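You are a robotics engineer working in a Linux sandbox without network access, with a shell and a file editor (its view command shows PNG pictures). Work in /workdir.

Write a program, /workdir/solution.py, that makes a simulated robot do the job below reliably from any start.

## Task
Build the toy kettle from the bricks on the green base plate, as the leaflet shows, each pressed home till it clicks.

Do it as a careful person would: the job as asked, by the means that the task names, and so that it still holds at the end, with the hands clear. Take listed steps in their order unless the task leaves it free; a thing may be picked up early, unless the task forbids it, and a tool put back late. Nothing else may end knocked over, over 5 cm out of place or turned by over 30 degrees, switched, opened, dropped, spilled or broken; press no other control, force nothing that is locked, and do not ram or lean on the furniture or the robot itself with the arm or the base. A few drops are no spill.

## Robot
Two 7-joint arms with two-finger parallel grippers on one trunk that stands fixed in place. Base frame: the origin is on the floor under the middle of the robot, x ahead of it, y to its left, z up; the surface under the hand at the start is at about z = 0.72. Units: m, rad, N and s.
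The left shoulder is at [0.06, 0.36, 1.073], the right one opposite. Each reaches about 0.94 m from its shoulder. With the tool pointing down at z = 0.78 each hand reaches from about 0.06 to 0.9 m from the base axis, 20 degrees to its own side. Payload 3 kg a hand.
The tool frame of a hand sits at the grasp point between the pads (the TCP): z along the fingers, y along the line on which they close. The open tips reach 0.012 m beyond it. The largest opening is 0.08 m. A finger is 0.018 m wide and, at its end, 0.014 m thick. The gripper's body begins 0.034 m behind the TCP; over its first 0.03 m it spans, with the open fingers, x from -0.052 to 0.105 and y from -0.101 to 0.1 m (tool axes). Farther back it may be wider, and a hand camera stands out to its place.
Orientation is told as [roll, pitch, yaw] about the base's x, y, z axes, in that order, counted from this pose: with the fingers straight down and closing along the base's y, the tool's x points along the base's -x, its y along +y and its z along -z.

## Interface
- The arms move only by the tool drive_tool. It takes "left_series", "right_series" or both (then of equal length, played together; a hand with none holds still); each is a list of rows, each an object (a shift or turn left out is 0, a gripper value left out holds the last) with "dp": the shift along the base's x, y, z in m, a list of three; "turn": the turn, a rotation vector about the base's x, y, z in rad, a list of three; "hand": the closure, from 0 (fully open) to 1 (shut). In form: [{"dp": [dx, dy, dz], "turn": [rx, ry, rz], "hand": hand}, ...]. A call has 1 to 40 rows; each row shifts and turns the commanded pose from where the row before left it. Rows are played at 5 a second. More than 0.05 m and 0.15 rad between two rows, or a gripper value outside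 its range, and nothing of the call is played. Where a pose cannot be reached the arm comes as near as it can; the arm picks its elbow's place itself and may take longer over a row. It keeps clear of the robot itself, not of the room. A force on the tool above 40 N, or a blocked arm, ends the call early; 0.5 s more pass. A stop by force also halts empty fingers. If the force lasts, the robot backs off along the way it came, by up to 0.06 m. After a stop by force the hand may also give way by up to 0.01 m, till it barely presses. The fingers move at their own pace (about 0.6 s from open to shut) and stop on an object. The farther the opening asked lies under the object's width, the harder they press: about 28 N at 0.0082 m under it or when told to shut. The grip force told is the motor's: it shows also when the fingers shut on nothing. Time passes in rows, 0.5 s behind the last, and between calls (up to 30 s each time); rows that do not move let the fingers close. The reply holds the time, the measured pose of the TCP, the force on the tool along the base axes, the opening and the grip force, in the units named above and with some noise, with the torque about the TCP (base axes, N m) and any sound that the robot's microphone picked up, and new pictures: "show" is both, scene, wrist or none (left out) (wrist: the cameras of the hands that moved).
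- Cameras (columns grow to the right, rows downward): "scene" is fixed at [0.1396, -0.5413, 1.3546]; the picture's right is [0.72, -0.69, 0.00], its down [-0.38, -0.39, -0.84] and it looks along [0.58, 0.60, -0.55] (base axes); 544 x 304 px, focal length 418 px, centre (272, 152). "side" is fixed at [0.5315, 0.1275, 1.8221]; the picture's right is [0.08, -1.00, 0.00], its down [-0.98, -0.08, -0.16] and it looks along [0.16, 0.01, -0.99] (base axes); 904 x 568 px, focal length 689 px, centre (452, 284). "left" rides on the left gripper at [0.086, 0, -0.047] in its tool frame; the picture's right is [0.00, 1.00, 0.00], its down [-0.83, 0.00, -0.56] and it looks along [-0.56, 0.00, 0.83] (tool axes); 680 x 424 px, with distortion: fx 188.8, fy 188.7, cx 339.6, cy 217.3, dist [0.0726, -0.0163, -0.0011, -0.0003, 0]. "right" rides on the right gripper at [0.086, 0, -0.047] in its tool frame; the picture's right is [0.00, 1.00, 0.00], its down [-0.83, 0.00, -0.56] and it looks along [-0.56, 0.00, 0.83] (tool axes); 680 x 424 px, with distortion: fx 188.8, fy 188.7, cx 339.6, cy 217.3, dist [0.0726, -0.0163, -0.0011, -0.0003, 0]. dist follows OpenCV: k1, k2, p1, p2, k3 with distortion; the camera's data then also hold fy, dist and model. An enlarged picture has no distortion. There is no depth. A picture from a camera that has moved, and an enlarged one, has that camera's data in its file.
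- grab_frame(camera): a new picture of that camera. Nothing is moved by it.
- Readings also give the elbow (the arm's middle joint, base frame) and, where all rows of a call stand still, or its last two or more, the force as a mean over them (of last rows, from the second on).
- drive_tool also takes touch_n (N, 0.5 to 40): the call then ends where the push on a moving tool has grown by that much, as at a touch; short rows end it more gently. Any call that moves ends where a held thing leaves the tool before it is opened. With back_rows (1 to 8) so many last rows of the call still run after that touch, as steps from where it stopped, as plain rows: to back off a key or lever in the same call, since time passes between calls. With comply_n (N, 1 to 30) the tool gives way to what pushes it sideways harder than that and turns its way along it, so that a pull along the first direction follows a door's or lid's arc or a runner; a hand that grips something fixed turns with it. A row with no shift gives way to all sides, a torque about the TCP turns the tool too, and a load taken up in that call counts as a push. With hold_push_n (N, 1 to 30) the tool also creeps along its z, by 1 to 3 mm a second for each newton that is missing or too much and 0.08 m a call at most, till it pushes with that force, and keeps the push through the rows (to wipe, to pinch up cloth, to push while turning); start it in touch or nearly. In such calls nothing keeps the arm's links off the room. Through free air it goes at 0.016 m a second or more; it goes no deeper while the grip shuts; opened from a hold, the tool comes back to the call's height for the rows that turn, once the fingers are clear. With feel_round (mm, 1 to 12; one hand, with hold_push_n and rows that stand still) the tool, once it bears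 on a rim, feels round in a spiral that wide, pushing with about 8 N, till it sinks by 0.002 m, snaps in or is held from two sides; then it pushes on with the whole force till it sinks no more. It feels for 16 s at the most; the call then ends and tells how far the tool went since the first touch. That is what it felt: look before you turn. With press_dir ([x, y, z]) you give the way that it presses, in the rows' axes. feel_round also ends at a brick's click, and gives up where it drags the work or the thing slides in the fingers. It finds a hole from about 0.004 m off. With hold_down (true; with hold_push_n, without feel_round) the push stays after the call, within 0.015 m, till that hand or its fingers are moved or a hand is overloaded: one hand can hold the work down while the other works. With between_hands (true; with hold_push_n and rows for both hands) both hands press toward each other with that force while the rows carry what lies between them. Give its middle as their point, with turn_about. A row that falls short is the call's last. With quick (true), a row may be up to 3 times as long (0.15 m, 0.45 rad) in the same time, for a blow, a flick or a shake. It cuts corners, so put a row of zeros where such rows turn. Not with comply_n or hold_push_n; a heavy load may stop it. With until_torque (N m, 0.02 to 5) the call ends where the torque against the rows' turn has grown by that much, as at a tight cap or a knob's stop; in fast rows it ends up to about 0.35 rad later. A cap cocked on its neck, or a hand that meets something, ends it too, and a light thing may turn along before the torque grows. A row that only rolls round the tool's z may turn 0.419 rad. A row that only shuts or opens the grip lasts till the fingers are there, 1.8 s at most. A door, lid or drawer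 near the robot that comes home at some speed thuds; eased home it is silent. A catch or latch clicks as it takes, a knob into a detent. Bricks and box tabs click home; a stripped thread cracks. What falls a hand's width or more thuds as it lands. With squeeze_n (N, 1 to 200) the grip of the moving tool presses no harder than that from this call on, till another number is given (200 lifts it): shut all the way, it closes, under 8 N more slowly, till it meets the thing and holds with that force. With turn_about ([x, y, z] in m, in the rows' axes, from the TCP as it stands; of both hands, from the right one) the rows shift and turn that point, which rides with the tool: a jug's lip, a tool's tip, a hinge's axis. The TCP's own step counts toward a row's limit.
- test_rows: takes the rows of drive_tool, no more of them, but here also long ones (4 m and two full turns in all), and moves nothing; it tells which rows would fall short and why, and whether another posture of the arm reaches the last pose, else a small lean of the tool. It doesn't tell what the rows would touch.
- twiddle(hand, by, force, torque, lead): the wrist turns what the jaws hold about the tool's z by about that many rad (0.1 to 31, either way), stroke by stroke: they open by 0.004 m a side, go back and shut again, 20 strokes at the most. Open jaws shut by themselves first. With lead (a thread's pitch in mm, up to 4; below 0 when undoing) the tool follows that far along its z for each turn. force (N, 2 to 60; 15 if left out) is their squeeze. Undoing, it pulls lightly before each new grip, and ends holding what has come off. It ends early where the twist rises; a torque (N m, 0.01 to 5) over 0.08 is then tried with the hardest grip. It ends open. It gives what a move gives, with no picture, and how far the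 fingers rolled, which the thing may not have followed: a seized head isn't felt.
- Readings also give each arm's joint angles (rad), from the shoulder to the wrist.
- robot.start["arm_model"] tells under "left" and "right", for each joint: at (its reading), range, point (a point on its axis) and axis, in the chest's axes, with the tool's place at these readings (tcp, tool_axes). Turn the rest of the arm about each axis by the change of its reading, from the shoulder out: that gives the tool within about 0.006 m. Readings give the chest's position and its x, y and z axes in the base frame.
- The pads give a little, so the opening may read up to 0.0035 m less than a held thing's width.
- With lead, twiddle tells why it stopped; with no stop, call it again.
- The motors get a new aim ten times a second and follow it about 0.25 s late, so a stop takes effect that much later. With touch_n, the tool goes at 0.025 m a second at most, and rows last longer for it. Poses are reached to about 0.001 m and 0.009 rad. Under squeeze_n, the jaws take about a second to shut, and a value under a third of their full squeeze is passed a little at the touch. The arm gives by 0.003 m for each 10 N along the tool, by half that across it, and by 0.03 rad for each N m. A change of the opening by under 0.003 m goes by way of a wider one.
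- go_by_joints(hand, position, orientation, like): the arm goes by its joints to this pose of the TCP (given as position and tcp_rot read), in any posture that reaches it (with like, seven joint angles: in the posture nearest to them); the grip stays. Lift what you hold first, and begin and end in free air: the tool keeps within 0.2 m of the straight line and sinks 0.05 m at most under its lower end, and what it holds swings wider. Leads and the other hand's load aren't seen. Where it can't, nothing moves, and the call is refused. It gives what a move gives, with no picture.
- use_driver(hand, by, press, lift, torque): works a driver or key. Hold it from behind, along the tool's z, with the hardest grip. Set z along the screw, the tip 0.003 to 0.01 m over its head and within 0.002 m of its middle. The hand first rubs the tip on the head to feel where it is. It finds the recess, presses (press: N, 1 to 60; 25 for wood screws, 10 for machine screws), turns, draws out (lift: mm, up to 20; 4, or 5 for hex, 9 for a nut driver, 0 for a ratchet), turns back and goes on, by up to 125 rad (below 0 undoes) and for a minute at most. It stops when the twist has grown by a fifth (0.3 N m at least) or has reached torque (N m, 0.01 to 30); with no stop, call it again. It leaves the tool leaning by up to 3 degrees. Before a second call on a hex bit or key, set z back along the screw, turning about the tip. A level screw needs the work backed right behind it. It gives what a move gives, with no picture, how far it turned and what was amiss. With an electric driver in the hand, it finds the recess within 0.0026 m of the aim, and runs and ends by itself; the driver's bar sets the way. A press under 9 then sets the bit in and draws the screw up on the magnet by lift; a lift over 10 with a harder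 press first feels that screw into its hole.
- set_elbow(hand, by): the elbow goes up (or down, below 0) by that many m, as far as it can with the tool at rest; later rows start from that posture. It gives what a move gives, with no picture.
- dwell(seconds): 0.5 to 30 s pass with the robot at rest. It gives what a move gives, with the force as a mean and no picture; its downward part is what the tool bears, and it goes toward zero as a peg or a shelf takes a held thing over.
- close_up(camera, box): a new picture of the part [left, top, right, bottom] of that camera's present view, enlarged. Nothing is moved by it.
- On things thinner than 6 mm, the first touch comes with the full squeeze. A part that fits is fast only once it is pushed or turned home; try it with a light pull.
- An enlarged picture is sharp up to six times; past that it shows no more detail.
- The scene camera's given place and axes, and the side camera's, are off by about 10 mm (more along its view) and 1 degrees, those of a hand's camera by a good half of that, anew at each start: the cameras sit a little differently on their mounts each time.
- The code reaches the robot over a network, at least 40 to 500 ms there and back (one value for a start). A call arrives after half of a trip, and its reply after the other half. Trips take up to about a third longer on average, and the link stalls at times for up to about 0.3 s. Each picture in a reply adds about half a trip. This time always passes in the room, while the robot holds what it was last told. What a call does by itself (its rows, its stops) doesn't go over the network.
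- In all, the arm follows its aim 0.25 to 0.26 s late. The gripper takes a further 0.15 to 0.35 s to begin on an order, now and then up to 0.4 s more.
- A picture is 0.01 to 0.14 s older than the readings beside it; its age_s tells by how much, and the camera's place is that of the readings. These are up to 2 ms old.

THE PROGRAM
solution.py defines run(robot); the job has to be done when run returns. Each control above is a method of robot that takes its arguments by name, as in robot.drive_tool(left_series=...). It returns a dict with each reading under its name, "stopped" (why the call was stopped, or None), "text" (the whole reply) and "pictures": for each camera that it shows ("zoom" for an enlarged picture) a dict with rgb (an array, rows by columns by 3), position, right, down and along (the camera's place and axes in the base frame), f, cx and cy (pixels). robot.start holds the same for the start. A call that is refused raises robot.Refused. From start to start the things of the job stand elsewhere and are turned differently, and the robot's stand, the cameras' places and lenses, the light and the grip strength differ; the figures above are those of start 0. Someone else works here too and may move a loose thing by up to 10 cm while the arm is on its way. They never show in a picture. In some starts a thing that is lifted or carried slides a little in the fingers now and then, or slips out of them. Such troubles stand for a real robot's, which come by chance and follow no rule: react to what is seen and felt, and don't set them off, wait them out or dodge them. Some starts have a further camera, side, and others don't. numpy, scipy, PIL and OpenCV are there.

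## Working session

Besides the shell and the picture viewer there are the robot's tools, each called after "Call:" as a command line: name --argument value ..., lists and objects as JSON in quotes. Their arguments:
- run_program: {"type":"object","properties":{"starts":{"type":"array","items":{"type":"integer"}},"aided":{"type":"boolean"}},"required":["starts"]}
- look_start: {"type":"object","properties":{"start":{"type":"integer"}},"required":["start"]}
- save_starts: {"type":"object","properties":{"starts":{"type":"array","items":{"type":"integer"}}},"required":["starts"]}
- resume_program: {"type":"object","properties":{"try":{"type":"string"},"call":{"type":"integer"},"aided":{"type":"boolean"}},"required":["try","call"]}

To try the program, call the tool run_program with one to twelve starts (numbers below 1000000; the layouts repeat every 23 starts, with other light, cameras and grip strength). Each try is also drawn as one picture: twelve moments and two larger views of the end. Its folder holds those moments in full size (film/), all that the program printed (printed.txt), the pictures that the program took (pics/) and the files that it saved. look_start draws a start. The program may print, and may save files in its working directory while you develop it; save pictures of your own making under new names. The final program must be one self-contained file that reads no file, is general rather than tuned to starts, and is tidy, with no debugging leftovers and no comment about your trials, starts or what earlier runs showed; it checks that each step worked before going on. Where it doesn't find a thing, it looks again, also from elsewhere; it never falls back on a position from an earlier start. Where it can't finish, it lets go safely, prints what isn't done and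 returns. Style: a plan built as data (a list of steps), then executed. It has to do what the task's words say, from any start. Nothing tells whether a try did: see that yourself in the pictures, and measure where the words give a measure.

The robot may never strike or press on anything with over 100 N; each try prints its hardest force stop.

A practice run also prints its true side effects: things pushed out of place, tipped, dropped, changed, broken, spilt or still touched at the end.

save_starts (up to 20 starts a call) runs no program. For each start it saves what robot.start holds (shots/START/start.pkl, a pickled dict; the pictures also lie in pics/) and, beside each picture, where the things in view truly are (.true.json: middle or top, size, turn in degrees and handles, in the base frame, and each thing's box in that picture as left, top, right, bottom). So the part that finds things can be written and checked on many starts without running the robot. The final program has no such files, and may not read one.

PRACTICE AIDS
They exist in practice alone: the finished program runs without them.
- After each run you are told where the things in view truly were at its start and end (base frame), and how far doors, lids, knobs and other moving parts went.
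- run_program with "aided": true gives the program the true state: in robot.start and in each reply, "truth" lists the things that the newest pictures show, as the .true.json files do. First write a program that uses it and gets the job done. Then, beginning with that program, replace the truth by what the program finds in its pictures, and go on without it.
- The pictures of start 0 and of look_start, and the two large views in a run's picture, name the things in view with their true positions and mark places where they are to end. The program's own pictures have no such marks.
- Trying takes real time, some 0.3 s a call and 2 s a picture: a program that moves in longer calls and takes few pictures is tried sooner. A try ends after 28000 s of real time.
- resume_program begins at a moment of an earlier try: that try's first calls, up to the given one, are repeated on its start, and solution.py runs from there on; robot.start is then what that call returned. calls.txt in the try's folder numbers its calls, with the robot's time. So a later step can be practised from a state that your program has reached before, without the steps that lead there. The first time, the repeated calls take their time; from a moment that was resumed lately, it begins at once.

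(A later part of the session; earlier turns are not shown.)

```bash
cd /workdir; cat src/f_hand.py src/d_finding.py
```

```text
# ---------------------------------------------------------------------------- moving

CAMERA_PLACE = np.array([0.0858, 0.0, -0.0473])
MOST_ROWS = 40
HOVER = 0.055
STIFFNESS = 1800.0
LIGHT_LOAD = 3.5
ROCKING = 0.025
PRESS_SLANT = 0.3       # the arm gives outward under a load, so a press aims inward by this slope
PRESS_TILT = 0.00062    # and against the tilt that each newton causes
ENGAGED = 0.003         # how high a part stands that has found its studs but is not pressed home
ELBOW_LEAN, ELBOW_PLAY = -0.3, 0.17
ELBOW_SWING = np.array([-1.2, 0.0, 1.6, 0.0, -1.4, 0.0, 0.9])


class Link:
    """The robot with its newest readings and the number of clicks heard so far."""

    def __init__(self, robot):
        self.robot, self.reading, self.clicks = robot, robot.start, 0

    def drive(self, **arguments):
        try:
            self.reading = self.robot.drive_tool(**arguments)
        except self.robot.Refused as refusal:
            raise Setback(f"a move was refused: {refusal}") from refusal
        self.listen(self.reading)
        return self.reading

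    def enlarge(self, camera, box):
        reply = self.robot.close_up(camera=camera, box=box)
        self.listen(reply)
        return reply["pictures"]["zoom"]

    def listen(self, reply):
        self.clicks += sum(line.count("click") for line in reply["text"].splitlines() if "heard" in line)


class Hand:
    """One arm in motion, with its fingers and its camera."""

    def __init__(self, link, side):
        self.link, self.side = link, side
        start = link.robot.start
        offset = [0.06, 0.36 if side == "left" else -0.36, 0.0]
        self.arm = Arm(side, start["chest position"] + offset @ np.array(start["chest axes"]))
        self.aim, self.drift = self.pose, np.zeros(6)
        self.lens = start["pictures"][side]
        self.camera_offset = self.lens["position"] - apply(self.pose, CAMERA_PLACE)
        self.mount = inverse(self.pose) @ self.view(self.lens, np.eye(4)).given
        self.seat = np.eye(4)
        self.held = None

    @property
    def pose(self):
        turn = Rotation.from_euler("xyz", self.link.reading[f"{self.side}_tcp_rot"])
        return frame(self.link.reading[f"{self.side}_position"], turn.as_matrix() @ DOWN)

    @property
    def opening(self):
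        return self.link.reading[f"{self.side}_opening"]

    def play(self, poses, closure=None, **options):
        """Go through the poses, one to a row. Tells whether a touch or a force ended that early."""
        rows = []
        for pose in poses:
            step = difference(pose, self.aim) - self.drift
            rows.append({"dp": step[:3].tolist(), "turn": step[3:].tolist()})
            self.aim, self.drift = pose, np.zeros(6)
        if closure is not None:
            rows[0]["hand"] = closure
        for first in range(0, len(rows), MOST_ROWS):
            stopped = self.link.drive(**{f"{self.side}_series": rows[first:first + MOST_ROWS]}, **options)["stopped"]
            if stopped:
                self.aim = self.pose
            if self.held and self.opening < 0.008:
                self.held = None
                raise Setback("the part slipped out of the fingers")
            if stopped:
                return True
        return False

    def follow(self, waypoints, opening=None):
        """Go through free air, with a halt at each waypoint.

        The arm lands up to a millimetre off by chance, so only a share of the error is made up in the next call.
        """
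        poses = [self.aim]
        for waypoint in waypoints:
            if not np.allclose(waypoint, poses[-1], atol=1e-4):
                poses += self.arm.between(poses[-1], waypoint, 0.025 if self.held else 0.04, 0.12) + [waypoint]
        if self.play(poses[1:] + [poses[-1]], None if opening is None else 1 - opening / WIDEST):
            raise Setback("the hand met something on its way")
        error = difference(self.pose, self.aim)
        if np.linalg.norm(error[:3]) > 0.006 or np.linalg.norm(error[3:]) > 0.025:
            self.aim = self.pose
            if self.play(self.arm.between(self.aim, poses[-1], 0.02, 0.1) + [poses[-1]] * 2) \
                    or np.linalg.norm(difference(self.pose, self.aim)[:3]) > 0.006:
                raise Setback("the arm does not get where it should")
        else:
            self.drift = error * (0.75 if len(poses) > 5 else 0.4)

    def lower(self, depth, force, stride=0.002, up=UP):
        """Go down until the tool meets a force."""
        return self.play(self.arm.between(self.aim, shifted(self.aim, -depth * up), stride, 0.1), touch_n=force)

    def press(self, force, gap, floor, wiggle=0.0):
        """Close a gap, press with a force until it clicks, and ease off. Returns the height reached over a floor.

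        With a wiggle, the tool first circles that far round under a light load, so that the studs find their holes.
        A part that goes down without a click sits askew and is rocked.
        """
        outward, clicks = self.arm.outward(self.aim[:3, 3]), self.link.clicks
        way = (-UP - PRESS_SLANT * outward) / STIFFNESS
        start, load = shifted(self.aim, -gap * UP), LIGHT_LOAD
        axes = rot(force * PRESS_TILT * np.cross(UP, outward)) @ start[:3, :3]
        deep = shifted(start, load * way)
        rows = self.arm.between(self.aim, start, 0.001, 0.1) + self.arm.between(start, deep, 0.0015, 0.1)
        if wiggle:
            radii = wiggle * np.r_[np.linspace(0.3, 1, 14), np.ones(3), 0.5]
            rows += [shifted(deep, rot_z(0.8 * row) @ [radius, 0, 0]) for row, radius in enumerate(radii)]
        for _ in range(6):
            goal = frame(deep[:3, 3] + 0.85 * (force - load) * way, axes)
            stopped = self.play(rows + self.arm.between(deep, goal, 0.002, 0.1) + [goal] * 2)
            deep, rows, load = goal, [], self.link.reading[f"{self.side}_force"][2]
            if stopped or self.link.clicks > clicks or load > force - 2:
                break
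        reached = self.pose[:3, 3]
        if not stopped and self.link.clicks == clicks and reached[2] < floor + ENGAGED / 2:
            rocked = [frame(deep[:3, 3], rot(rot_z(0.7 * row) @ [ROCKING, 0, 0]) @ axes) for row in range(11)]
            stopped = self.play(rocked + [deep])
        if not stopped:
            self.play(self.arm.between(deep, frame(reached, start[:3, :3]), 0.004, 0.1))
        return reached[2] - floor

    @property
    def elbow_error(self):
        return self.arm.elbow_lean(self.pose, np.array(self.link.reading[f"{self.side}_elbow"])) - ELBOW_LEAN

    @property
    def reaching_out(self):
        """Whether the upper arm leans forward enough for the elbow's lean to be well defined."""
        return self.link.reading[f"{self.side}_joint angles"][1] > 0.3

    def tuck_elbow(self):
        """Swing the elbow a little towards the trunk, so that it stays clear of the room."""
        reading, side = self.link.reading, self.side
        like = reading[f"{side}_joint angles"] - self.elbow_error * ELBOW_SWING
        with suppress(self.link.robot.Refused):
            self.link.reading = self.link.robot.go_by_joints(
                hand=side, position=list(reading[f"{side}_position"]),
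                orientation=list(reading[f"{side}_tcp_rot"]), like=like.tolist())
            self.aim, self.drift = self.pose, np.zeros(6)

    def rise(self, height):
        self.follow([shifted(self.aim, height * UP)])

    def set_fingers(self, opening):
        if opening:
            self.held = None
        self.play([self.aim] * 2, 1 - opening / WIDEST)

    def let_go(self):
        self.set_fingers(min(self.opening + 2 * SIDE_ROOM, WIDEST))
        self.rise(HOVER)

    def view(self, picture, seat):
        return View({**picture, "position": picture["position"] - self.camera_offset}, seat)

    def look(self, points, margin=0.01):
        """A picture enlarged so that it just holds these points."""
        local = apply(inverse(self.pose @ self.mount @ self.seat), points)
        depth = np.maximum(local[:, 2:], 0.02)
        flat = np.clip(np.vstack([(local[:, :2] + side * margin) / depth for side in (1, -1)]), -1.5, 1.5)
        spread = np.sum(flat ** 2, axis=1, keepdims=True)
        k1, k2 = self.lens["dist"][:2]
        pixels = flat * (1 + k1 * spread + k2 * spread ** 2) * self.lens["f"] + [self.lens["cx"], self.lens["cy"]]
        size = np.array(self.lens["rgb"].shape[1::-1])
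        half = size / 2 * np.clip(np.max(np.ptp(pixels, axis=0) / size), 1 / 6, 0.85)
        middle = np.clip((pixels.min(axis=0) + pixels.max(axis=0)) / 2, half, size - half)
        box = np.r_[middle - half, middle + half].round().astype(int).tolist()
        view = self.view(self.link.enlarge(self.side, box), self.seat)
        view.tool = view.given @ inverse(self.mount)
        view.occluders = [(view.tool @ frame(box.mean(axis=0)), np.ptp(box, axis=0) / 2 + 0.0007)
                          for box in finger_boxes(self.opening)]
        return view

    def facing(self, point, distance, yaw, pitch=0.0, roll=0.0):
        """A pose from which the camera looks at a point, drawn in as far as the arm needs."""
        tool = tool_pose((0, 0, 0), yaw, pitch, roll)
        tool = shifted(tool, point - apply(tool @ self.mount, [0, 0, distance]))
        while self.arm.posture(tool)[0] < 0.04:
            tool = shifted(tool, -0.005 * self.arm.outward(tool[:3, 3]))
        return tool


# ---------------------------------------------------------------------------- finding

LIKELY, FAIR, SURE = 0.35, 0.47, 0.55


def patches(view, mask):
    """The connected patches of a mask that lie mostly within the picture."""
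    mask = cv2.morphologyEx(mask.astype(np.uint8), cv2.MORPH_CLOSE, np.ones((int(view.focal / 200) * 2 + 1,) * 2, np.uint8))
    for contour in cv2.findContours(mask, cv2.RETR_EXTERNAL, cv2.CHAIN_APPROX_NONE)[0]:
        if len(contour) > 30 and view.contains(contour[:, 0]).mean() > 0.8:
            yield cv2.drawContours(np.zeros_like(mask), [contour], -1, 1, -1).astype(bool)


def outline_guesses(view, shape, mask, level, screened=False):
    """The poses on the table in which the shape covers most of a patch, with that share."""
    height = level + shape.height / 2
    border = cv2.convexHull(cv2.findNonZero(mask.astype(np.uint8)))
    possible = cv2.fillConvexPoly(np.zeros(mask.shape, np.uint8), border, 1) | screened
    gain = np.where(possible, mask, -1.0).astype(np.float32)
    ground = view.on_level(border[:, 0], height)
    centre = (ground.min(axis=0) + ground.max(axis=0)) / 2
    half = np.ptp(ground, axis=0).max() / 2 + np.hypot(*shape.half) + 0.01
    if half > 0.3:
        return []
    cell = max(0.001, half / 90)
    steps = np.arange(-half, half, cell)
    grid = centre + np.stack([*np.meshgrid(steps, steps), np.zeros((len(steps),) * 2)], axis=2)
    pixels = view.project(grid)
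    plan = view.sample(gain, pixels) * view.contains(pixels, 0)
    guesses = []
    for yaw in np.arange(0, 2 * np.pi / shape.symmetry - 1e-6, np.radians(4)):
        pose = frame([*centre[:2], level], rot_z(yaw))
        hull = (view.on_level(view.project(apply(pose, shape.hull)), height) - grid[0, 0])[:, :2] / cell
        start = np.floor(hull.min(axis=0))
        size = np.minimum(np.ceil(hull.max(axis=0) - start + 1).astype(int), len(steps))
        template = cv2.fillConvexPoly(np.zeros(size[::-1], np.float32),
                                      cv2.convexHull(((hull - start) * 8).astype(np.int32)), 1.0, shift=3)
        cover = cv2.GaussianBlur(cv2.matchTemplate(plan, template, cv2.TM_CCORR), (0, 0), 1.5)
        _, best, _, place = cv2.minMaxLoc(cover)
        guesses.append((best / max(np.sum(plan > 0.5), 1), Part(shape, shifted(pose, [*(place - start) * cell, 0]))))
    return distinct(guesses, 6 if shape.sloped else 2)


def distinct(guesses, count):
    """The best of some (merit, part) pairs, no two of them turned nearly alike."""
    kept = []
    for merit, part in sorted(guesses, key=lambda guess: -guess[0]):
        n = part.shape.symmetry
        if all(abs(wrap(n * (heading(part.pose) - heading(other.pose)))) > 0.3 * n for _, other in kept):
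            kept.append((merit, part))
    return kept[:count]


def fit_nearby(view, part, others):
    """Fit a part; where that fits poorly, try it half a stud to either side as well."""
    first = fit(view, [part], others)
    if first.quality > 0.65 or part.shape.half[0] < 2 * PITCH:
        return first
    fits = [fit(view, [replace(part, pose=part.pose @ frame([x, 0, 0]))], others) for x in (-0.007, 0.007)]
    return max([first, *fits], key=lambda part: part.quality)


def find_coloured(view, shapes, level, allowed, others):
    for mask in patches(view, (view.colours[shapes[0].colour] > 0.5) & allowed):
        whole = mask.sum()
        while mask.sum() > max(0.08 * whole, 60):
            guesses = [guess for shape in shapes for guess in outline_guesses(view, shape, mask, level)]
            best = max((cover for cover, _ in guesses), default=0.0)
            fits = [(cover, fit_nearby(view, part, others)) for cover, part in guesses if cover > max(0.7 * best, 0.1)]
            _, part = max(fits, key=lambda pair: pair[0] * pair[1].quality ** 2, default=(0, None))
            if part is None or part.quality < LIKELY:
                break
            yield part
            mask = mask & ~view.silhouette(part.hull, 2)


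def find_white(view, shapes, level, allowed, others):
    """White hardly differs from the table, so it is sought by its edges around small dark spots."""
    shape, = shapes
    height = level + shape.height
    grey = np.log(view.rgb.mean(axis=2) + 10)
    scale = view.scale(view.on_level(view.size / 2, height))
    plain = cv2.erode(((view.colours["white"] > 0.6) & allowed).astype(np.uint8), np.ones((7, 7), np.uint8))
    spot = np.ones((int(0.004 * scale) * 2 + 1,) * 2, np.uint8)
    dark = np.minimum(cv2.morphologyEx(grey, cv2.MORPH_BLACKHAT, spot), 0.6)
    dark = cv2.morphologyEx(dark, cv2.MORPH_OPEN, np.ones((int(0.0007 * scale) * 2 + 1,) * 2, np.uint8))
    detail = cv2.GaussianBlur(dark * plain, (0, 0), 0.009 * scale)
    slopes = cv2.merge([cv2.Sobel(grey, cv2.CV_32F, *order) * plain / 8 for order in ((1, 0), (0, 1))])
    shifts = np.array(list(product(np.arange(-14, 15) * 0.001, repeat=2)))
    for _ in range(5):
        pixel = np.array(cv2.minMaxLoc(detail)[3])
        centre = view.on_level(pixel, height)
        cv2.circle(detail, pixel.tolist(), int(0.03 * view.scale(centre)), 0.0, -1)
        moves = shifts * view.scale(centre)
        guesses = []
        for yaw in np.radians(np.arange(0, 90, 7.5)):
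            part = Part(shape, frame([*centre[:2], level], rot_z(yaw)))
            edges = visible_edges(view, [part], others)
            if len(edges.points) > 100:
                pixels, normals = edges.project(view, part.pose)
                rise = np.sum(view.sample(slopes, pixels[None] + moves[:, None]) * normals, axis=2)
                merit = np.clip(np.where(edges.types == HOLE, 2 * rise, np.abs(rise)), -0.04, 0.04).mean(axis=1)
                moved = view.on_level(pixel + moves[merit.argmax()], height)
                guesses.append((merit.max(), replace(part, pose=shifted(part.pose, moved - centre))))
        for _, part in distinct(guesses, 2):
            part = fit(view, [part], others, reach=0.002)
            holes = view.project(apply(part.pose, shape.tops))[None]
            if np.sort(view.sample(dark, holes)[0])[1] > 0.05 and view.share(part) > 0.6:
                yield part


def open_ground(view, screens):
    return ~np.any([view.silhouette(points) for points in screens], axis=0)


def find_parts(view, level, others=(), screens=(), expected=(), least=SURE):
    """The loose parts that stand on the table in full view. Others and screens are known things."""
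    allowed = open_ground(view, [*screens, *(other.hull for other in others if other.shape is not BASE)])
    candidates = [fit(view, [part], others) for part in expected if view.shows(part, 0.8)]
    for colour in sorted({shape.colour for shape in LOOSE_SHAPES}):
        finder = find_white if colour == "white" else find_coloured
        candidates += finder(view, [shape for shape in LOOSE_SHAPES if shape.colour == colour], level, allowed, others)
    found = []
    for part in sorted(candidates, key=lambda part: (LIKELY - part.quality) * len(part.shape.points)):
        if (part.quality >= least and view.shows(part, 0.9) and view.share(part) > 0.35
                and not any(part.overlaps(other) for other in found)
                and not any(part.enters(other, 0.002) for other in others)):
            found.append(part if part.stray else replace(part, pose=levelled(part.pose, level)))
    return found


def find_plate(view, level, bricks=(), least=SURE):
    """The base plate, with these bricks on it, as a camera of uncertain seat sees it, or None."""
    green = view.colours["green"] > 0.5
    coloured = view.colours["white"] < 0.5 if bricks else green
    masks = [mask & green for mask in patches(view, coloured)]
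    fits = []
    for mask in sorted((mask for mask in masks if mask.sum() > 200), key=np.count_nonzero)[-3:]:
        guesses = [guess for lift in (-0.012, 0.0, 0.012)
                   for guess in outline_guesses(view, BASE, mask, level + lift, coloured & ~green)]
        for cover, part in sorted(guesses, key=lambda guess: -guess[0])[:3]:
            for turn in (0, np.pi)[:1 + bool(bricks)] if cover > 0.6 else ():
                rough = fit(view, model(part.pose @ frame(axes=rot_z(turn)), bricks), freedom=ANY_WAY, reach=0.005)
                fits.append(fit(view, model(rough.pose, bricks), freedom=ANY_WAY))
    return max((part for part in fits if part.quality >= least), key=lambda part: part.quality, default=None)


def unexplained(view, colour, known, screens):
    """The larger patches of a colour that no known thing accounts for."""
    scale = view.scale(view.on_level(view.size / 2, known[0].pose[2, 3]))
    mask = view.colours[colour] > 0.5
    for points in (*screens, *(part.hull for part in known if part.shape.colour == colour)):
        mask &= ~view.silhouette(points, int(0.001 * scale) + 1)
    speck = cv2.getStructuringElement(cv2.MORPH_ELLIPSE, (int(0.0015 * scale) * 2 + 1,) * 2)
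    _, labels, stats, _ = cv2.connectedComponentsWithStats(cv2.morphologyEx(mask.astype(np.uint8), cv2.MORPH_OPEN, speck))
    areas = np.r_[0, stats[1:, cv2.CC_STAT_AREA]]
    return (areas > 0.2 * areas.max())[labels]


def touching_planes(view, colour, mask, known):
    """Planes through the eye that touch a patch, each with the trust that the part really ends there."""
    border = cv2.convexHull(cv2.findNonZero(mask.astype(np.uint8)))[:, 0]
    margin = int(0.003 * view.scale(view.on_level(border.mean(axis=0), known[0].pose[2, 3]))) + 1
    trust = np.zeros(mask.shape)
    trust[margin:-margin, margin:-margin] = 1.0
    for part in known[1:]:
        beside = view.silhouette(part.hull, margin)
        trust[beside] = np.minimum(trust[beside], 0.003 if part.shape.colour == colour else 0.1)
    for angle in np.arange(16) * np.pi / 8:
        way = np.array([np.cos(angle), np.sin(angle)])
        pixel = border[np.argmax(border @ way)]
        normal = unit(np.cross(*view.rays([pixel + [-way[1], way[0]], pixel])))
        yield normal, normal @ view.eye, trust[pixel[1], pixel[0]]


def positions_between(shape, planes, level, turns):
    """For each turn: the misfit and the position with which a shape best fills the room between planes and table."""
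    normals, offsets, trust = map(np.array, zip(*planes, (-UP, -level, 3.0)))
    touching = np.r_[np.ones(len(planes)), 0.0]
    turned = (normals @ turns).astype(np.float32)
    room = offsets - reduce(np.maximum, (turned @ point for point in shape.extremes.astype(np.float32)))
    weights = np.tile(np.minimum(trust, touching) + 0.01, (len(turns), 1))
    squares = (normals[:, :, None] * normals[:, None]).reshape(-1, 9)
    for _ in range(8):
        stiffness, pull = (weights @ squares).reshape(-1, 3, 3), (weights * room) @ normals
        positions = np.linalg.solve(stiffness, pull[..., None])[..., 0]
        beyond = positions @ normals.T - room
        weights = np.where(beyond > 0, trust, touching) / np.hypot(1, beyond / 0.002) + 1e-4
    return np.sum(weights * beyond ** 2, axis=1), positions


def coloured_strays(views, shape, level, known, screens):
    """Poses, turned in any way, that agree with the outlines of a part in several views."""
    masks = [(view, unexplained(view, shape.colour, known, screens)) for view in views]
    planes = [plane for view, mask in masks if mask.any() for plane in touching_planes(view, shape.colour, mask, known)]
    if len(planes) < 32:
        return []
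    upright = [rot_z(yaw) for yaw in np.radians(np.arange(0, 360, 3))]
    turns = Rotation.random(20000, random_state=0).as_matrix()
    nudges = rot(np.random.default_rng(0).normal(0, 0.05, (20000, 3)))
    best = np.argsort(positions_between(shape, planes, level, turns)[0])[:1000]
    turns = np.concatenate([nudges @ np.repeat(turns[best], 20, axis=0), upright])
    misfits, positions = positions_between(shape, planes, level, turns)
    guesses = []
    for i in np.argsort(misfits * (1.5 - 0.5 * turns[:, 2, 2] ** 3))[:3000]:
        guess = Part(shape, frame(positions[i], turns[i]))
        if not any(guess.enters(part, 0.003) for part in known) and all(
                angle_between(guess.turned_like(other.pose[:3, :3]).pose, other.pose) > 0.2 for other in guesses):
            guesses.append(guess)
            if len(guesses) == 30:
                break
    return guesses


def white_strays(views, shape, level, known, screens):
    """Poses with the studs up, at any height to which the known things reach."""
    heights = np.arange(level + 0.005, max(part.hull[:, 2].max() for part in known) + 0.01, 0.012)
    for view, height in product(views, heights):
        for part in find_white(view, [shape], height, open_ground(view, screens), known):
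            yield fit(view, [part], known, ANY_WAY)


def find_stray(views, shape, level, known, screens):
    """A part that several views show lying in any way, also on other things, or None."""
    guesses = (white_strays if shape.colour == "white" else coloured_strays)(views, shape, level, known, screens)
    for reach, kept in ((0.005, 6), (0.003, 1)):
        fits = [fit(views[0], [guess], known, ANY_WAY, reach=reach, more_views=views[1:]) for guess in guesses]
        fits = [part for part in fits if not any(part.enters(other, reach - 0.001) for other in known)]
        guesses = sorted(fits, key=lambda part: -part.evidence)[:kept]
    return replace(guesses[0], stray=True) if guesses and guesses[0].quality >= FAIR else None


def calibrate(sightings):
    """From (camera name, view, plate) triples: each camera's true seat, the plate's pose, the misfit."""
    names = sorted({name for name, _, _ in sightings})
    guess = sightings[0][2].pose
    matches = []
    for name, view, plate in sightings:
        plate = plate.turned_like(guess[:3, :3])
        edges = visible_edges(view, [plate])
        pixels, normals, offsets, weights = match_edges(view, edges, plate.pose, 2.0)
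        matches.append((name, view, edges.points, pixels + normals * offsets[:, None], normals, weights))

    def unpack(x):
        seats = {name: frame(seat[:3], rot(seat[3:])) for name, seat in zip(names, x[4:].reshape(-1, 6))}
        return seats, frame(guess[:3, 3] + x[:3], rot_z(heading(guess) + x[3]))

    def misfits(x):
        seats, pose = unpack(x)
        for name, view, points, pixels, normals, weights in matches:
            local = apply(inverse(view.given @ seats[name]) @ pose, points)
            seen = view.focal * local[:, :2] / local[:, 2:] + view.middle
            yield weights * np.sum((seen - pixels) * normals, axis=1)

    solved = least_squares(lambda x: np.concatenate([*misfits(x), 30 * x[4:]]), np.zeros(4 + 6 * len(names)),
                           loss="soft_l1", f_scale=0.7, x_scale=0.01)
    return *unpack(solved.x), max(np.mean(np.abs(misfit)) for misfit in misfits(solved.x))


LEAFLET_WIDTH, LEAFLET_LENGTH, LEAFLET_DEPTH = 0.42, 0.305, 0.195
LEAFLET_RISE = np.array([0.0, np.sin(np.radians(30)), np.cos(np.radians(30))])
PRINT_MIDDLE, PRINT_WIDTH = 0.011, 0.282


def find_leaflet(views, level, plate):
    """The pose of the leaflet's lower edge: the plane on which two views of its prints agree."""
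    inks = [cv2.merge([view.colours[ink] * ~view.silhouette(plate.hull, 3) for ink in ("green", "red", "blue")])
            for view in views]

    def agreement(place, cell):
        pose = frame([place[0], plate.pose[1, 3], level], rot_z(3 * place[1] - np.pi / 2))
        across, up = np.meshgrid(np.arange(-0.34, 0.34, cell), np.arange(0.015, 0.2, cell))
        points = apply(pose, across[..., None] * [1, 0, 0] + up[..., None] * LEAFLET_RISE)
        first, second = (view.sample(ink, view.project(points)) for view, ink in zip(views, inks))
        return first * second, across, up, pose

    best = plate.pose[0, 3] + 0.25, 0.0
    for stride, count, cell, used in ((0.014, 14, 0.008, 1), (0.004, 6, 0.003, 3), (0.001, 3, 0.002, 3)):
        steps = np.arange(-count, count + 1) * stride
        best = max(product(best[0] + steps, best[1] + steps),
                   key=lambda place: agreement(place, cell)[0][..., :used].sum())
    both, across, up, pose = agreement(best, 0.002)
    lowest = across[(both[..., 0] > 0.3) & (up < 0.1)]
    if len(lowest) < 100:
        return None
    left, right = np.percentile(lowest, [2, 98])
    return pose @ frame([(left + right) / 2 - PRINT_MIDDLE, 0, 0]) if abs(right - left - PRINT_WIDTH) < 0.03 else None


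def find_table_edge(view, level):
    """How far ahead the table begins: the sharpest line that runs right across the picture."""
    ahead, across = np.arange(0.45, 0.65, 0.001), view.eye[1] + np.arange(-0.2, 0.2, 0.002)
    grid = np.stack([*np.meshgrid(ahead, across), np.full((len(across), len(ahead)), level)], axis=2)
    change = np.linalg.norm(np.diff(view.sample(view.rgb, view.project(grid)), axis=1), axis=2)
    sharpness = np.percentile(change, 30, axis=0)
    return ahead[np.flatnonzero(sharpness > 0.6 * sharpness.max())[-1]]
```

```bash
cd /workdir; cat src/c_vision.py; cat tmp/t6.py; cat tmp/t21.py; cat L; nproc; free -g
```

```text
# ---------------------------------------------------------------------------- seeing

HUES = {"red": (0, 16), "yellow": (39, 17), "green": (135, 40), "blue": (225, 28)}


class View:
    """An undistorted picture with its camera and the maps that the fits read."""

    def __init__(self, picture, correction=np.eye(4), occluders=()):
        axes = np.column_stack([picture[key] for key in ("right", "down", "along")])
        self.given = frame(picture["position"], Rotation.from_matrix(axes).as_matrix())
        self.pose = self.given @ correction
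        self.focal, self.middle = picture["f"], np.array([picture["cx"], picture["cy"]]) - 0.5
        self.occluders = occluders
        rgb = cv2.GaussianBlur(picture["rgb"].astype(np.float32), (0, 0), 0.7)
        self.size = np.array(rgb.shape[1::-1])
        coarse = rgb[::4, ::4].reshape(-1, 3)
        pale = (coarse.min(axis=1) > 0.6 * coarse.max(axis=1)) & (coarse.max(axis=1) < 250)
        tint = np.median(coarse[pale] / (coarse[pale].mean(axis=1, keepdims=True) + 1), axis=0) \
            if pale.sum() > 200 else np.ones(3)
        self.rgb = rgb
        hue, saturation, value = cv2.split(cv2.cvtColor((rgb / tint).astype(np.float32), cv2.COLOR_RGB2HSV))
        saturation = saturation * value / (value + 6)
        self.colours = {}
        for colour, (middle, width) in HUES.items():
            off = np.abs((hue - middle + 180) % 360 - 180)
            least = 0.30 if colour == "yellow" else 0.18
            self.colours[colour] = ((1 - ramp(off, width, width + 6))
                                    * ramp(saturation, least, least + 0.25)).astype(np.float32)
        self.colours["white"] = np.clip(1 - sum(self.colours.values()), 0, 1)

    @property
    def eye(self):
        return self.pose[:3, 3]

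    def project(self, points):
        local = apply(inverse(self.pose), points)
        return self.focal * local[..., :2] / np.maximum(local[..., 2:], 1e-3) + self.middle

    def rays(self, pixels):
        flat = (np.asarray(pixels, float) - self.middle) / self.focal
        return np.concatenate([flat, np.ones_like(flat[..., :1])], axis=-1) @ self.pose[:3, :3].T

    def on_level(self, pixels, height):
        rays = self.rays(pixels)
        return self.eye + rays * ((height - self.eye[2]) / np.minimum(rays[..., 2:], -1e-3))

    def scale(self, point):
        """Pixels to the metre at a point."""
        return self.focal / max(apply(inverse(self.pose), point)[2], 1e-3)

    def contains(self, pixels, margin=2):
        return np.all((pixels >= margin) & (pixels < self.size - 1 - margin), axis=-1)

    def sample(self, image, pixels):
        pixels = np.ascontiguousarray(pixels, dtype=np.float32)
        return cv2.remap(image, pixels, None, cv2.INTER_LINEAR, borderMode=cv2.BORDER_REPLICATE)

    def silhouette(self, points, grow=0):
        mask = np.zeros(self.size[::-1], np.uint8)
        points = points[apply(inverse(self.pose), points)[:, 2] > 0.015]
        if len(points) < 3:
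            return mask.astype(bool)
        hull = cv2.convexHull((self.project(points) * 8).round().astype(np.int32))
        cv2.fillConvexPoly(mask, hull, 1, shift=3)
        if grow:
            cv2.polylines(mask, [hull], True, 1, 2 * grow + 1, shift=3)
        return mask.astype(bool)

    def share(self, part):
        """How much of a part's outline is filled with its colour."""
        mask = self.silhouette(part.hull)
        return self.colours[part.shape.colour][mask].sum() / max(mask.sum(), 1)

    def shows(self, part, share, others=()):
        return np.mean(self.in_sight(apply(part.pose, part.shape.points[::3]), others)) >= share

    def in_sight(self, points, others):
        seen = self.contains(self.project(points), 4) & ~self.behind_gripper(points)
        for other in others:
            to_other = inverse(other.pose)
            seen[seen] = ~other.shape.hides(apply(to_other, points[seen]), apply(to_other, self.eye))
        return seen

    def behind_gripper(self, points):
        hidden = np.zeros(len(points), bool)
        for pose, half in self.occluders:
            start = apply(inverse(pose), points)
            ray = apply(inverse(pose), self.eye) - start
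            ray = np.where(np.abs(ray) < 1e-9, 1e-9, ray)
            near, far = (-half - start) / ray, (half - start) / ray
            enter, leave = np.minimum(near, far).max(axis=1), np.maximum(near, far).min(axis=1)
            hidden |= (enter < leave) & (leave > 0) & (enter < 1)
        return hidden


@dataclass
class Edges:
    """Visible edge samples of some parts, in the frame of the first of them."""
    points: np.ndarray
    tangents: np.ndarray
    outward: np.ndarray
    types: np.ndarray
    outline: np.ndarray
    colours: np.ndarray

    def __getitem__(self, chosen):
        return Edges(*(values[chosen] for values in vars(self).values()))

    def project(self, view, pose):
        """Their pixels, and unit normals that point away from the part or the hole."""
        points = apply(pose, self.points)
        pixels = view.project(points)
        along = unit(view.project(points + 1e-4 * self.tangents @ pose[:3, :3].T) - pixels)
        away = view.project(points + 1e-4 * self.outward @ pose[:3, :3].T) - pixels
        normals = np.c_[-along[:, 1], along[:, 0]]
        return pixels, normals * np.where(np.sum(normals * away, axis=1) < 0, -1, 1)[:, None]


def visible_edges(view, parts, others=()):
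    found = []
    for part in parts:
        shape = part.shape
        sight = unit(apply(inverse(part.pose), view.eye) - shape.points)
        face, flank = np.sum(sight * shape.faces, axis=1), np.sum(sight * shape.flanks, axis=1)
        body = shape.types == BODY
        seen = np.where(body, np.maximum(face, flank), face) > 0.1
        seen[seen] = view.in_sight(apply(part.pose, shape.points[seen]), (*parts, *others))
        outward = np.where(body[:, None], shape.faces + shape.flanks, shape.flanks)
        local = inverse(parts[0].pose) @ part.pose
        found.append((apply(local, shape.points[seen]), shape.tangents[seen] @ local[:3, :3].T,
                      outward[seen] @ local[:3, :3].T, shape.types[seen],
                      (body & (np.minimum(face, flank) < 0))[seen], np.full(seen.sum(), shape.colour)))
    return Edges(*(np.concatenate(column) for column in zip(*found)))


def edge_strengths(view, edges, pixels, normals, steps):
    """How much the picture looks like each sample's kind of edge, at steps along its normal."""
    places = pixels[:, None] + normals[:, None] * steps[None, :, None]
    half = normals[:, None] * 0.8
    inner, outer = view.sample(view.rgb, places - half), view.sample(view.rgb, places + half)
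    level = (inner + outer).max(axis=2).mean(axis=1, keepdims=True) / 2 + 25
    strength = np.linalg.norm(outer - inner, axis=2) / level
    holes = edges.types == HOLE
    strength[holes] *= ((outer - inner)[holes].sum(axis=2) > 0)
    for colour in set(edges.colours[edges.outline]) - {"white"}:
        own = edges.outline & (edges.colours == colour)
        inside = view.sample(view.colours[colour], places[own] - 2.5 * half[own])
        outside = view.sample(view.colours[colour], places[own] + 2.5 * half[own])
        strength[own] *= 0.15 + 1.85 * np.clip(inside - outside, 0, 1)
    return strength


def match_edges(view, edges, pose, reach):
    """For each sample: its pixel, its normal, the offset of the edge found and a weight."""
    pixels, normals = edges.project(view, pose)
    steps = np.linspace(-reach - 1, reach + 1, 2 * int(np.ceil((reach + 1) * 1.5)) + 1)
    strength = edge_strengths(view, edges, pixels, normals, steps)
    inner = strength[:, 1:-1]
    peaks = (inner >= strength[:, :-2]) & (inner > strength[:, 2:])
    merit = np.where(peaks, inner * np.exp(-0.5 * (steps[1:-1] / (0.7 * reach)) ** 2), 0)
    best, row = merit.argmax(axis=1) + 1, np.arange(len(pixels))
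    before, peak, after = (strength[row, best + i] for i in (-1, 0, 1))
    between = np.clip(0.5 * (before - after) / np.minimum(before - 2 * peak + after, -1e-6), -0.5, 0.5)
    offsets = steps[best] + between * (steps[1] - steps[0])
    weights = ramp(peak, 0.03, 0.2) * (merit.max(axis=1) > 0) * view.contains(pixels, 3)
    return pixels, normals, offsets, weights


ON_TABLE = np.array([0.02, 0.02, 0.0002, 0.001, 0.001, 0.5])
ANY_WAY = np.array([0.02, 0.02, 0.02, 0.1, 0.1, 0.5])


def edge_pulls(view, edges, pose, pivot, reach):
    """For each sample: how its pixel moves with a shift and a turn, its offset, its weight and its play."""
    span = max(reach * view.scale(pivot), 2.0)
    _, normals, offsets, weights = match_edges(view, edges, pose, span)
    points = apply(pose, edges.points)
    local = apply(inverse(view.pose), points)
    pull = np.c_[normals, -np.sum(normals * local[:, :2], axis=1) / local[:, 2]]
    pull = (pull * view.focal / local[:, 2:]) @ view.pose[:3, :3].T
    return np.c_[pull, np.cross(points - pivot, pull)], offsets, weights, np.full(len(points), max(0.3 * span, 0.6))


def edges_found(view, edges, pose, pivot):
    tolerance = max(0.0004 * view.scale(pivot), 0.9)
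    _, _, offsets, weights = match_edges(view, edges, pose, 2.5 * tolerance)
    return weights * (np.abs(offsets) < tolerance)


def fit(view, parts, others=(), freedom=ON_TABLE, axes=np.eye(3), reach=0.003, more_views=()):
    """Move a rigid group of parts until its edges lie on the picture's, and return the first part so moved.

    freedom holds the expected shifts and turns along and about the given axes.
    """
    first = parts[0]
    pose, total = first.pose, np.zeros(6)
    basis = np.kron(np.eye(2), axes) * freedom
    for turn, share in enumerate((1, 1, 0.7, 0.7, 0.5, 0.35, 0.25, 0.25)):
        if turn % 3 == 0:
            moved = [replace(part, pose=pose @ inverse(first.pose) @ part.pose) for part in parts]
            sights = [(each, visible_edges(each, moved, others)) for each in (view, *more_views)]
            sights = [(each, edges) for each, edges in sights if len(edges.points) >= 20]
            if not sights:
                return replace(first, quality=0.0, evidence=0.0)
        pivot = apply(pose, first.shape.box.mean(axis=0))
        pulls = (edge_pulls(*sight, pose, pivot, reach * share) for sight in sights)
        jacobian, offsets, weights, play = map(np.concatenate, zip(*pulls))
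        jacobian, step = jacobian @ basis, np.zeros(6)
        for _ in range(3):
            trust = weights / (1 + ((offsets - jacobian @ step) / play) ** 2) / 10
            step = np.linalg.solve(jacobian.T @ (trust[:, None] * jacobian) + np.eye(6),
                                   jacobian.T @ (trust * offsets) - total)
        total += step
        twist = basis @ step
        pose = frame(pivot + twist[:3], rot(twist[3:])) @ frame(-pivot) @ pose
    found = np.concatenate([edges_found(*sight, pose, pivot) for sight in sights])
    return replace(first, pose=pose, quality=found.mean(), evidence=np.sum(2 * found - 1))
exec(open('/workdir/tmp/vis.py').read())
D=load()
def table(s):
    tr=truth(s,D.get(s)); T=[true_part(t) for t in tr if 'leaflet' not in t['name'] and shape_of(t['name'])]
    t=Table(Arm('left',np.array([.06,.36,1.073])),Arm('right',np.array([.06,-.36,1.073])),edge=0.58)
    t.plate=[p for p in T if p.shape is BASE][0].turned_like(SPOUT_RIGHT).pose; t.loose=[p for p in T if p.shape is not BASE]
    l=[x for x in tr if 'leaflet' in x['name']]
    L=frame([*l[0]['centre'][:2],0.72],rot_z(np.radians(l[0]['yaw'])))@frame([0,-.0995,0]) if l else frame([.93,.05,.72],rot_z(-np.pi/2))
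    t.leaflet=L; t.fixed=leaflet_points(L); return t
def gdesc(g):
    sw,y=swing_and_yaw(g.before); return f"c{g.cost:.1f}" if g.cost else ''
if __name__=='__main__':
  for s in [int(a) for a in sys.argv[1:]] or range(23):
    t=table(s); t0=time.time(); msg=[]
    for b in KETTLE:
        for _ in range(14):
            plan=next(((p,r) for p,br in t.awkward() for r in [t.relay(p,br)] if r),None)
            if not plan: break
            p,(arm,g,place)=plan
            msg.append(f"{arm.side[0].upper()}:{p.shape.name.split()[0][0]}{p.shape.name.split()[1][-5:]}{gdesc(g)}"); p.pose=place
        w=t.working_place(); d=np.linalg.norm(w-t.plate)
        if d>0: msg.append(f'drag{d*1e3:.0f}'+('!!' if min(footprint_gap(p,t.plate_way()) for p in t.loose)<0.004 else '')); t.plate=w
        pk=t.direct_pick(b,t.loose,t.plate)
        if not pk: msg.append('FAIL '+b.shape.name); break
        t.loose.remove(pk[0]); t.built.append(b); msg.append('.' if pk[1].cost==0 else '*')
    print(s,f'{time.time()-t0:.0f}s',' '.join(msg).replace('. ','.'))
exec(open('/workdir/tmp/t6.py').read().split("if __name__")[0])
rng=np.random.default_rng(int(sys.argv[1])); from collections import Counter
res=Counter()
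for n in range(int(sys.argv[2])):
    t=table(int(rng.integers(23))); k=int(rng.integers(11)); t.plate=t.working_place()
    for b in KETTLE[:k]:
        t.loose.remove(next(p for p in t.loose if p.shape is b.shape)); t.built.append(b)
    b=KETTLE[k]; t.loose.remove(next(p for p in t.loose if p.shape is b.shape))
    t.loose=[p for p in t.loose if footprint_gap(p,t.model)>0.01]
    face=0 if rng.random()<.5 else int(rng.integers(1,6))
    if (b.shape in(RED_SIX,RED_EIGHT,YELLOW)) : face=0
    pose=frame(t.plate[:3,3]+[rng.uniform(-.08,.08),rng.uniform(-.1,.1),0.2],rot_z(rng.uniform(0,7))@LIES[face])
    p=Part(b.shape,pose,stray=True)
    while p.hull[:,2].min()>0.7205 and box_gap(p.pose,p.shape.box[None],t.obstacles())>0.0003: p.pose=shifted(p.pose,-0.0003*UP)
    t.loose.append(p); t0=time.time(); aw=t.awkward()
    if not any(q is p for q,_ in aw): res['direct']+=1; continue
    r=t.rescue(p); dt=time.time()-t0
    tilt=np.degrees(np.arccos(np.clip(r[2][2,2],-1,1))) if r else None
    res[(face>0,'none' if not r else 'ok' if tilt<47 else 'part')]+=1
    if not r or (tilt>35 and face<5) or dt>8: print(k,b.shape.name,face,apply(inverse(t.plate),p.centre)*1e3,round(np.degrees(heading(inverse(t.plate)@p.pose))),tilt and round(tilt),f'{dt:.1f}s')
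print(res)
#!/bin/bash
# ./L RUN [from-call] [to-call]: compact log
awk -v a=${2:-0} -v b=${3:-99999} '{n=substr($2,2)+0} n>=a && n<=b' $(ls -d runs/*$1* | tail -1)/log.txt | sed -E 's/ +/ /g; s/\[ /[/g; s/ \]/]/g; s/^ ?[0-9.]+ //; s/ el[-0-9.]+\/[-0-9.]+//' | cut -c1-${W:-220}
2
               total        used        free      shared  buff/cache   available
Mem:               3           0           3           0           0           3
Swap:              0           0           0
```

```bash
cd /workdir; for d in runs/026_start* runs/027_start*; do [ -f $d/log.txt ] && echo "$d $(tail -1 $d/log.txt | cut -c1-70) looks $(grep -c ' look ' $d/log.txt) takes $(grep -c ' take ' $d/log.txt)"; done; du -sh runs; df -h . | tail -1
```

```text
runs/026_start52  705.4 #372 END real 1007 cpu 71 looks 107 takes 19
runs/026_start53  565.9 #315 END real 838 cpu 55 looks 88 takes 15
runs/026_start54  634.7 #347 END real 957 cpu 68 looks 101 takes 15
runs/026_start55  385.9 #211 END real 614 cpu 49 looks 83 takes 8
runs/026_start56  601.3 #350 END real 909 cpu 65 looks 104 takes 16
runs/026_start57  711.9 #386 END real 1054 cpu 66 looks 101 takes 17
runs/026_start58  917.4 #670 END real 1570 cpu 334 looks 478 takes 8
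runs/026_start59  626.2 #445 END real 1147 cpu 237 looks 316 takes 6
runs/026_start60  615.6 #335 END real 953 cpu 54 looks 89 takes 16
runs/026_start61  839.2 #383 END real 1172 cpu 73 looks 117 takes 16
runs/026_start62  932.9 #737 END real 1772 cpu 406 looks 541 takes 8
runs/026_start63  657.7 #348 END real 935 cpu 66 looks 103 takes 16
runs/027_start64  935.1 #524 END real 1487 cpu 119 looks 171 takes 24
runs/027_start65 16123.9 #10721   look left v5942 f891 looks 5943 takes 164
runs/027_start66 1072.7 #522 END real 1650 cpu 146 looks 194 takes 25
runs/027_start67 1880.1 #1201 END real 3497 cpu 675 looks 762 takes 10
runs/027_start68 17232.8 #9522 END real 26723 cpu 4496 looks 5264 takes 177
runs/027_start69 2267.6 #1474 END real 3956 cpu 633 looks 886 takes 14
runs/027_start70 17756.6 #9861   . l 9 {'touch_n': 5.0} [724.8 240.6 735.9] err [-0.53  looks 5450 takes 179
runs/027_start71  948.2 #600 END real 1621 cpu 208 looks 277 takes 16
runs/027_start72 1045.4 #506 END real 1580 cpu 184 looks 231 takes 20
runs/027_start73 6742.5 #3758 END real 10080 cpu 1625 looks 1926 takes 78
runs/027_start74 2097.5 #1239 END real 3327 cpu 405 looks 552 takes 35
runs/027_start75 7537.7 #4531 END real 11512 cpu 1667 looks 2355 takes 88
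11G	runs
/dev/vda        252G   12G   70G  15% /
```

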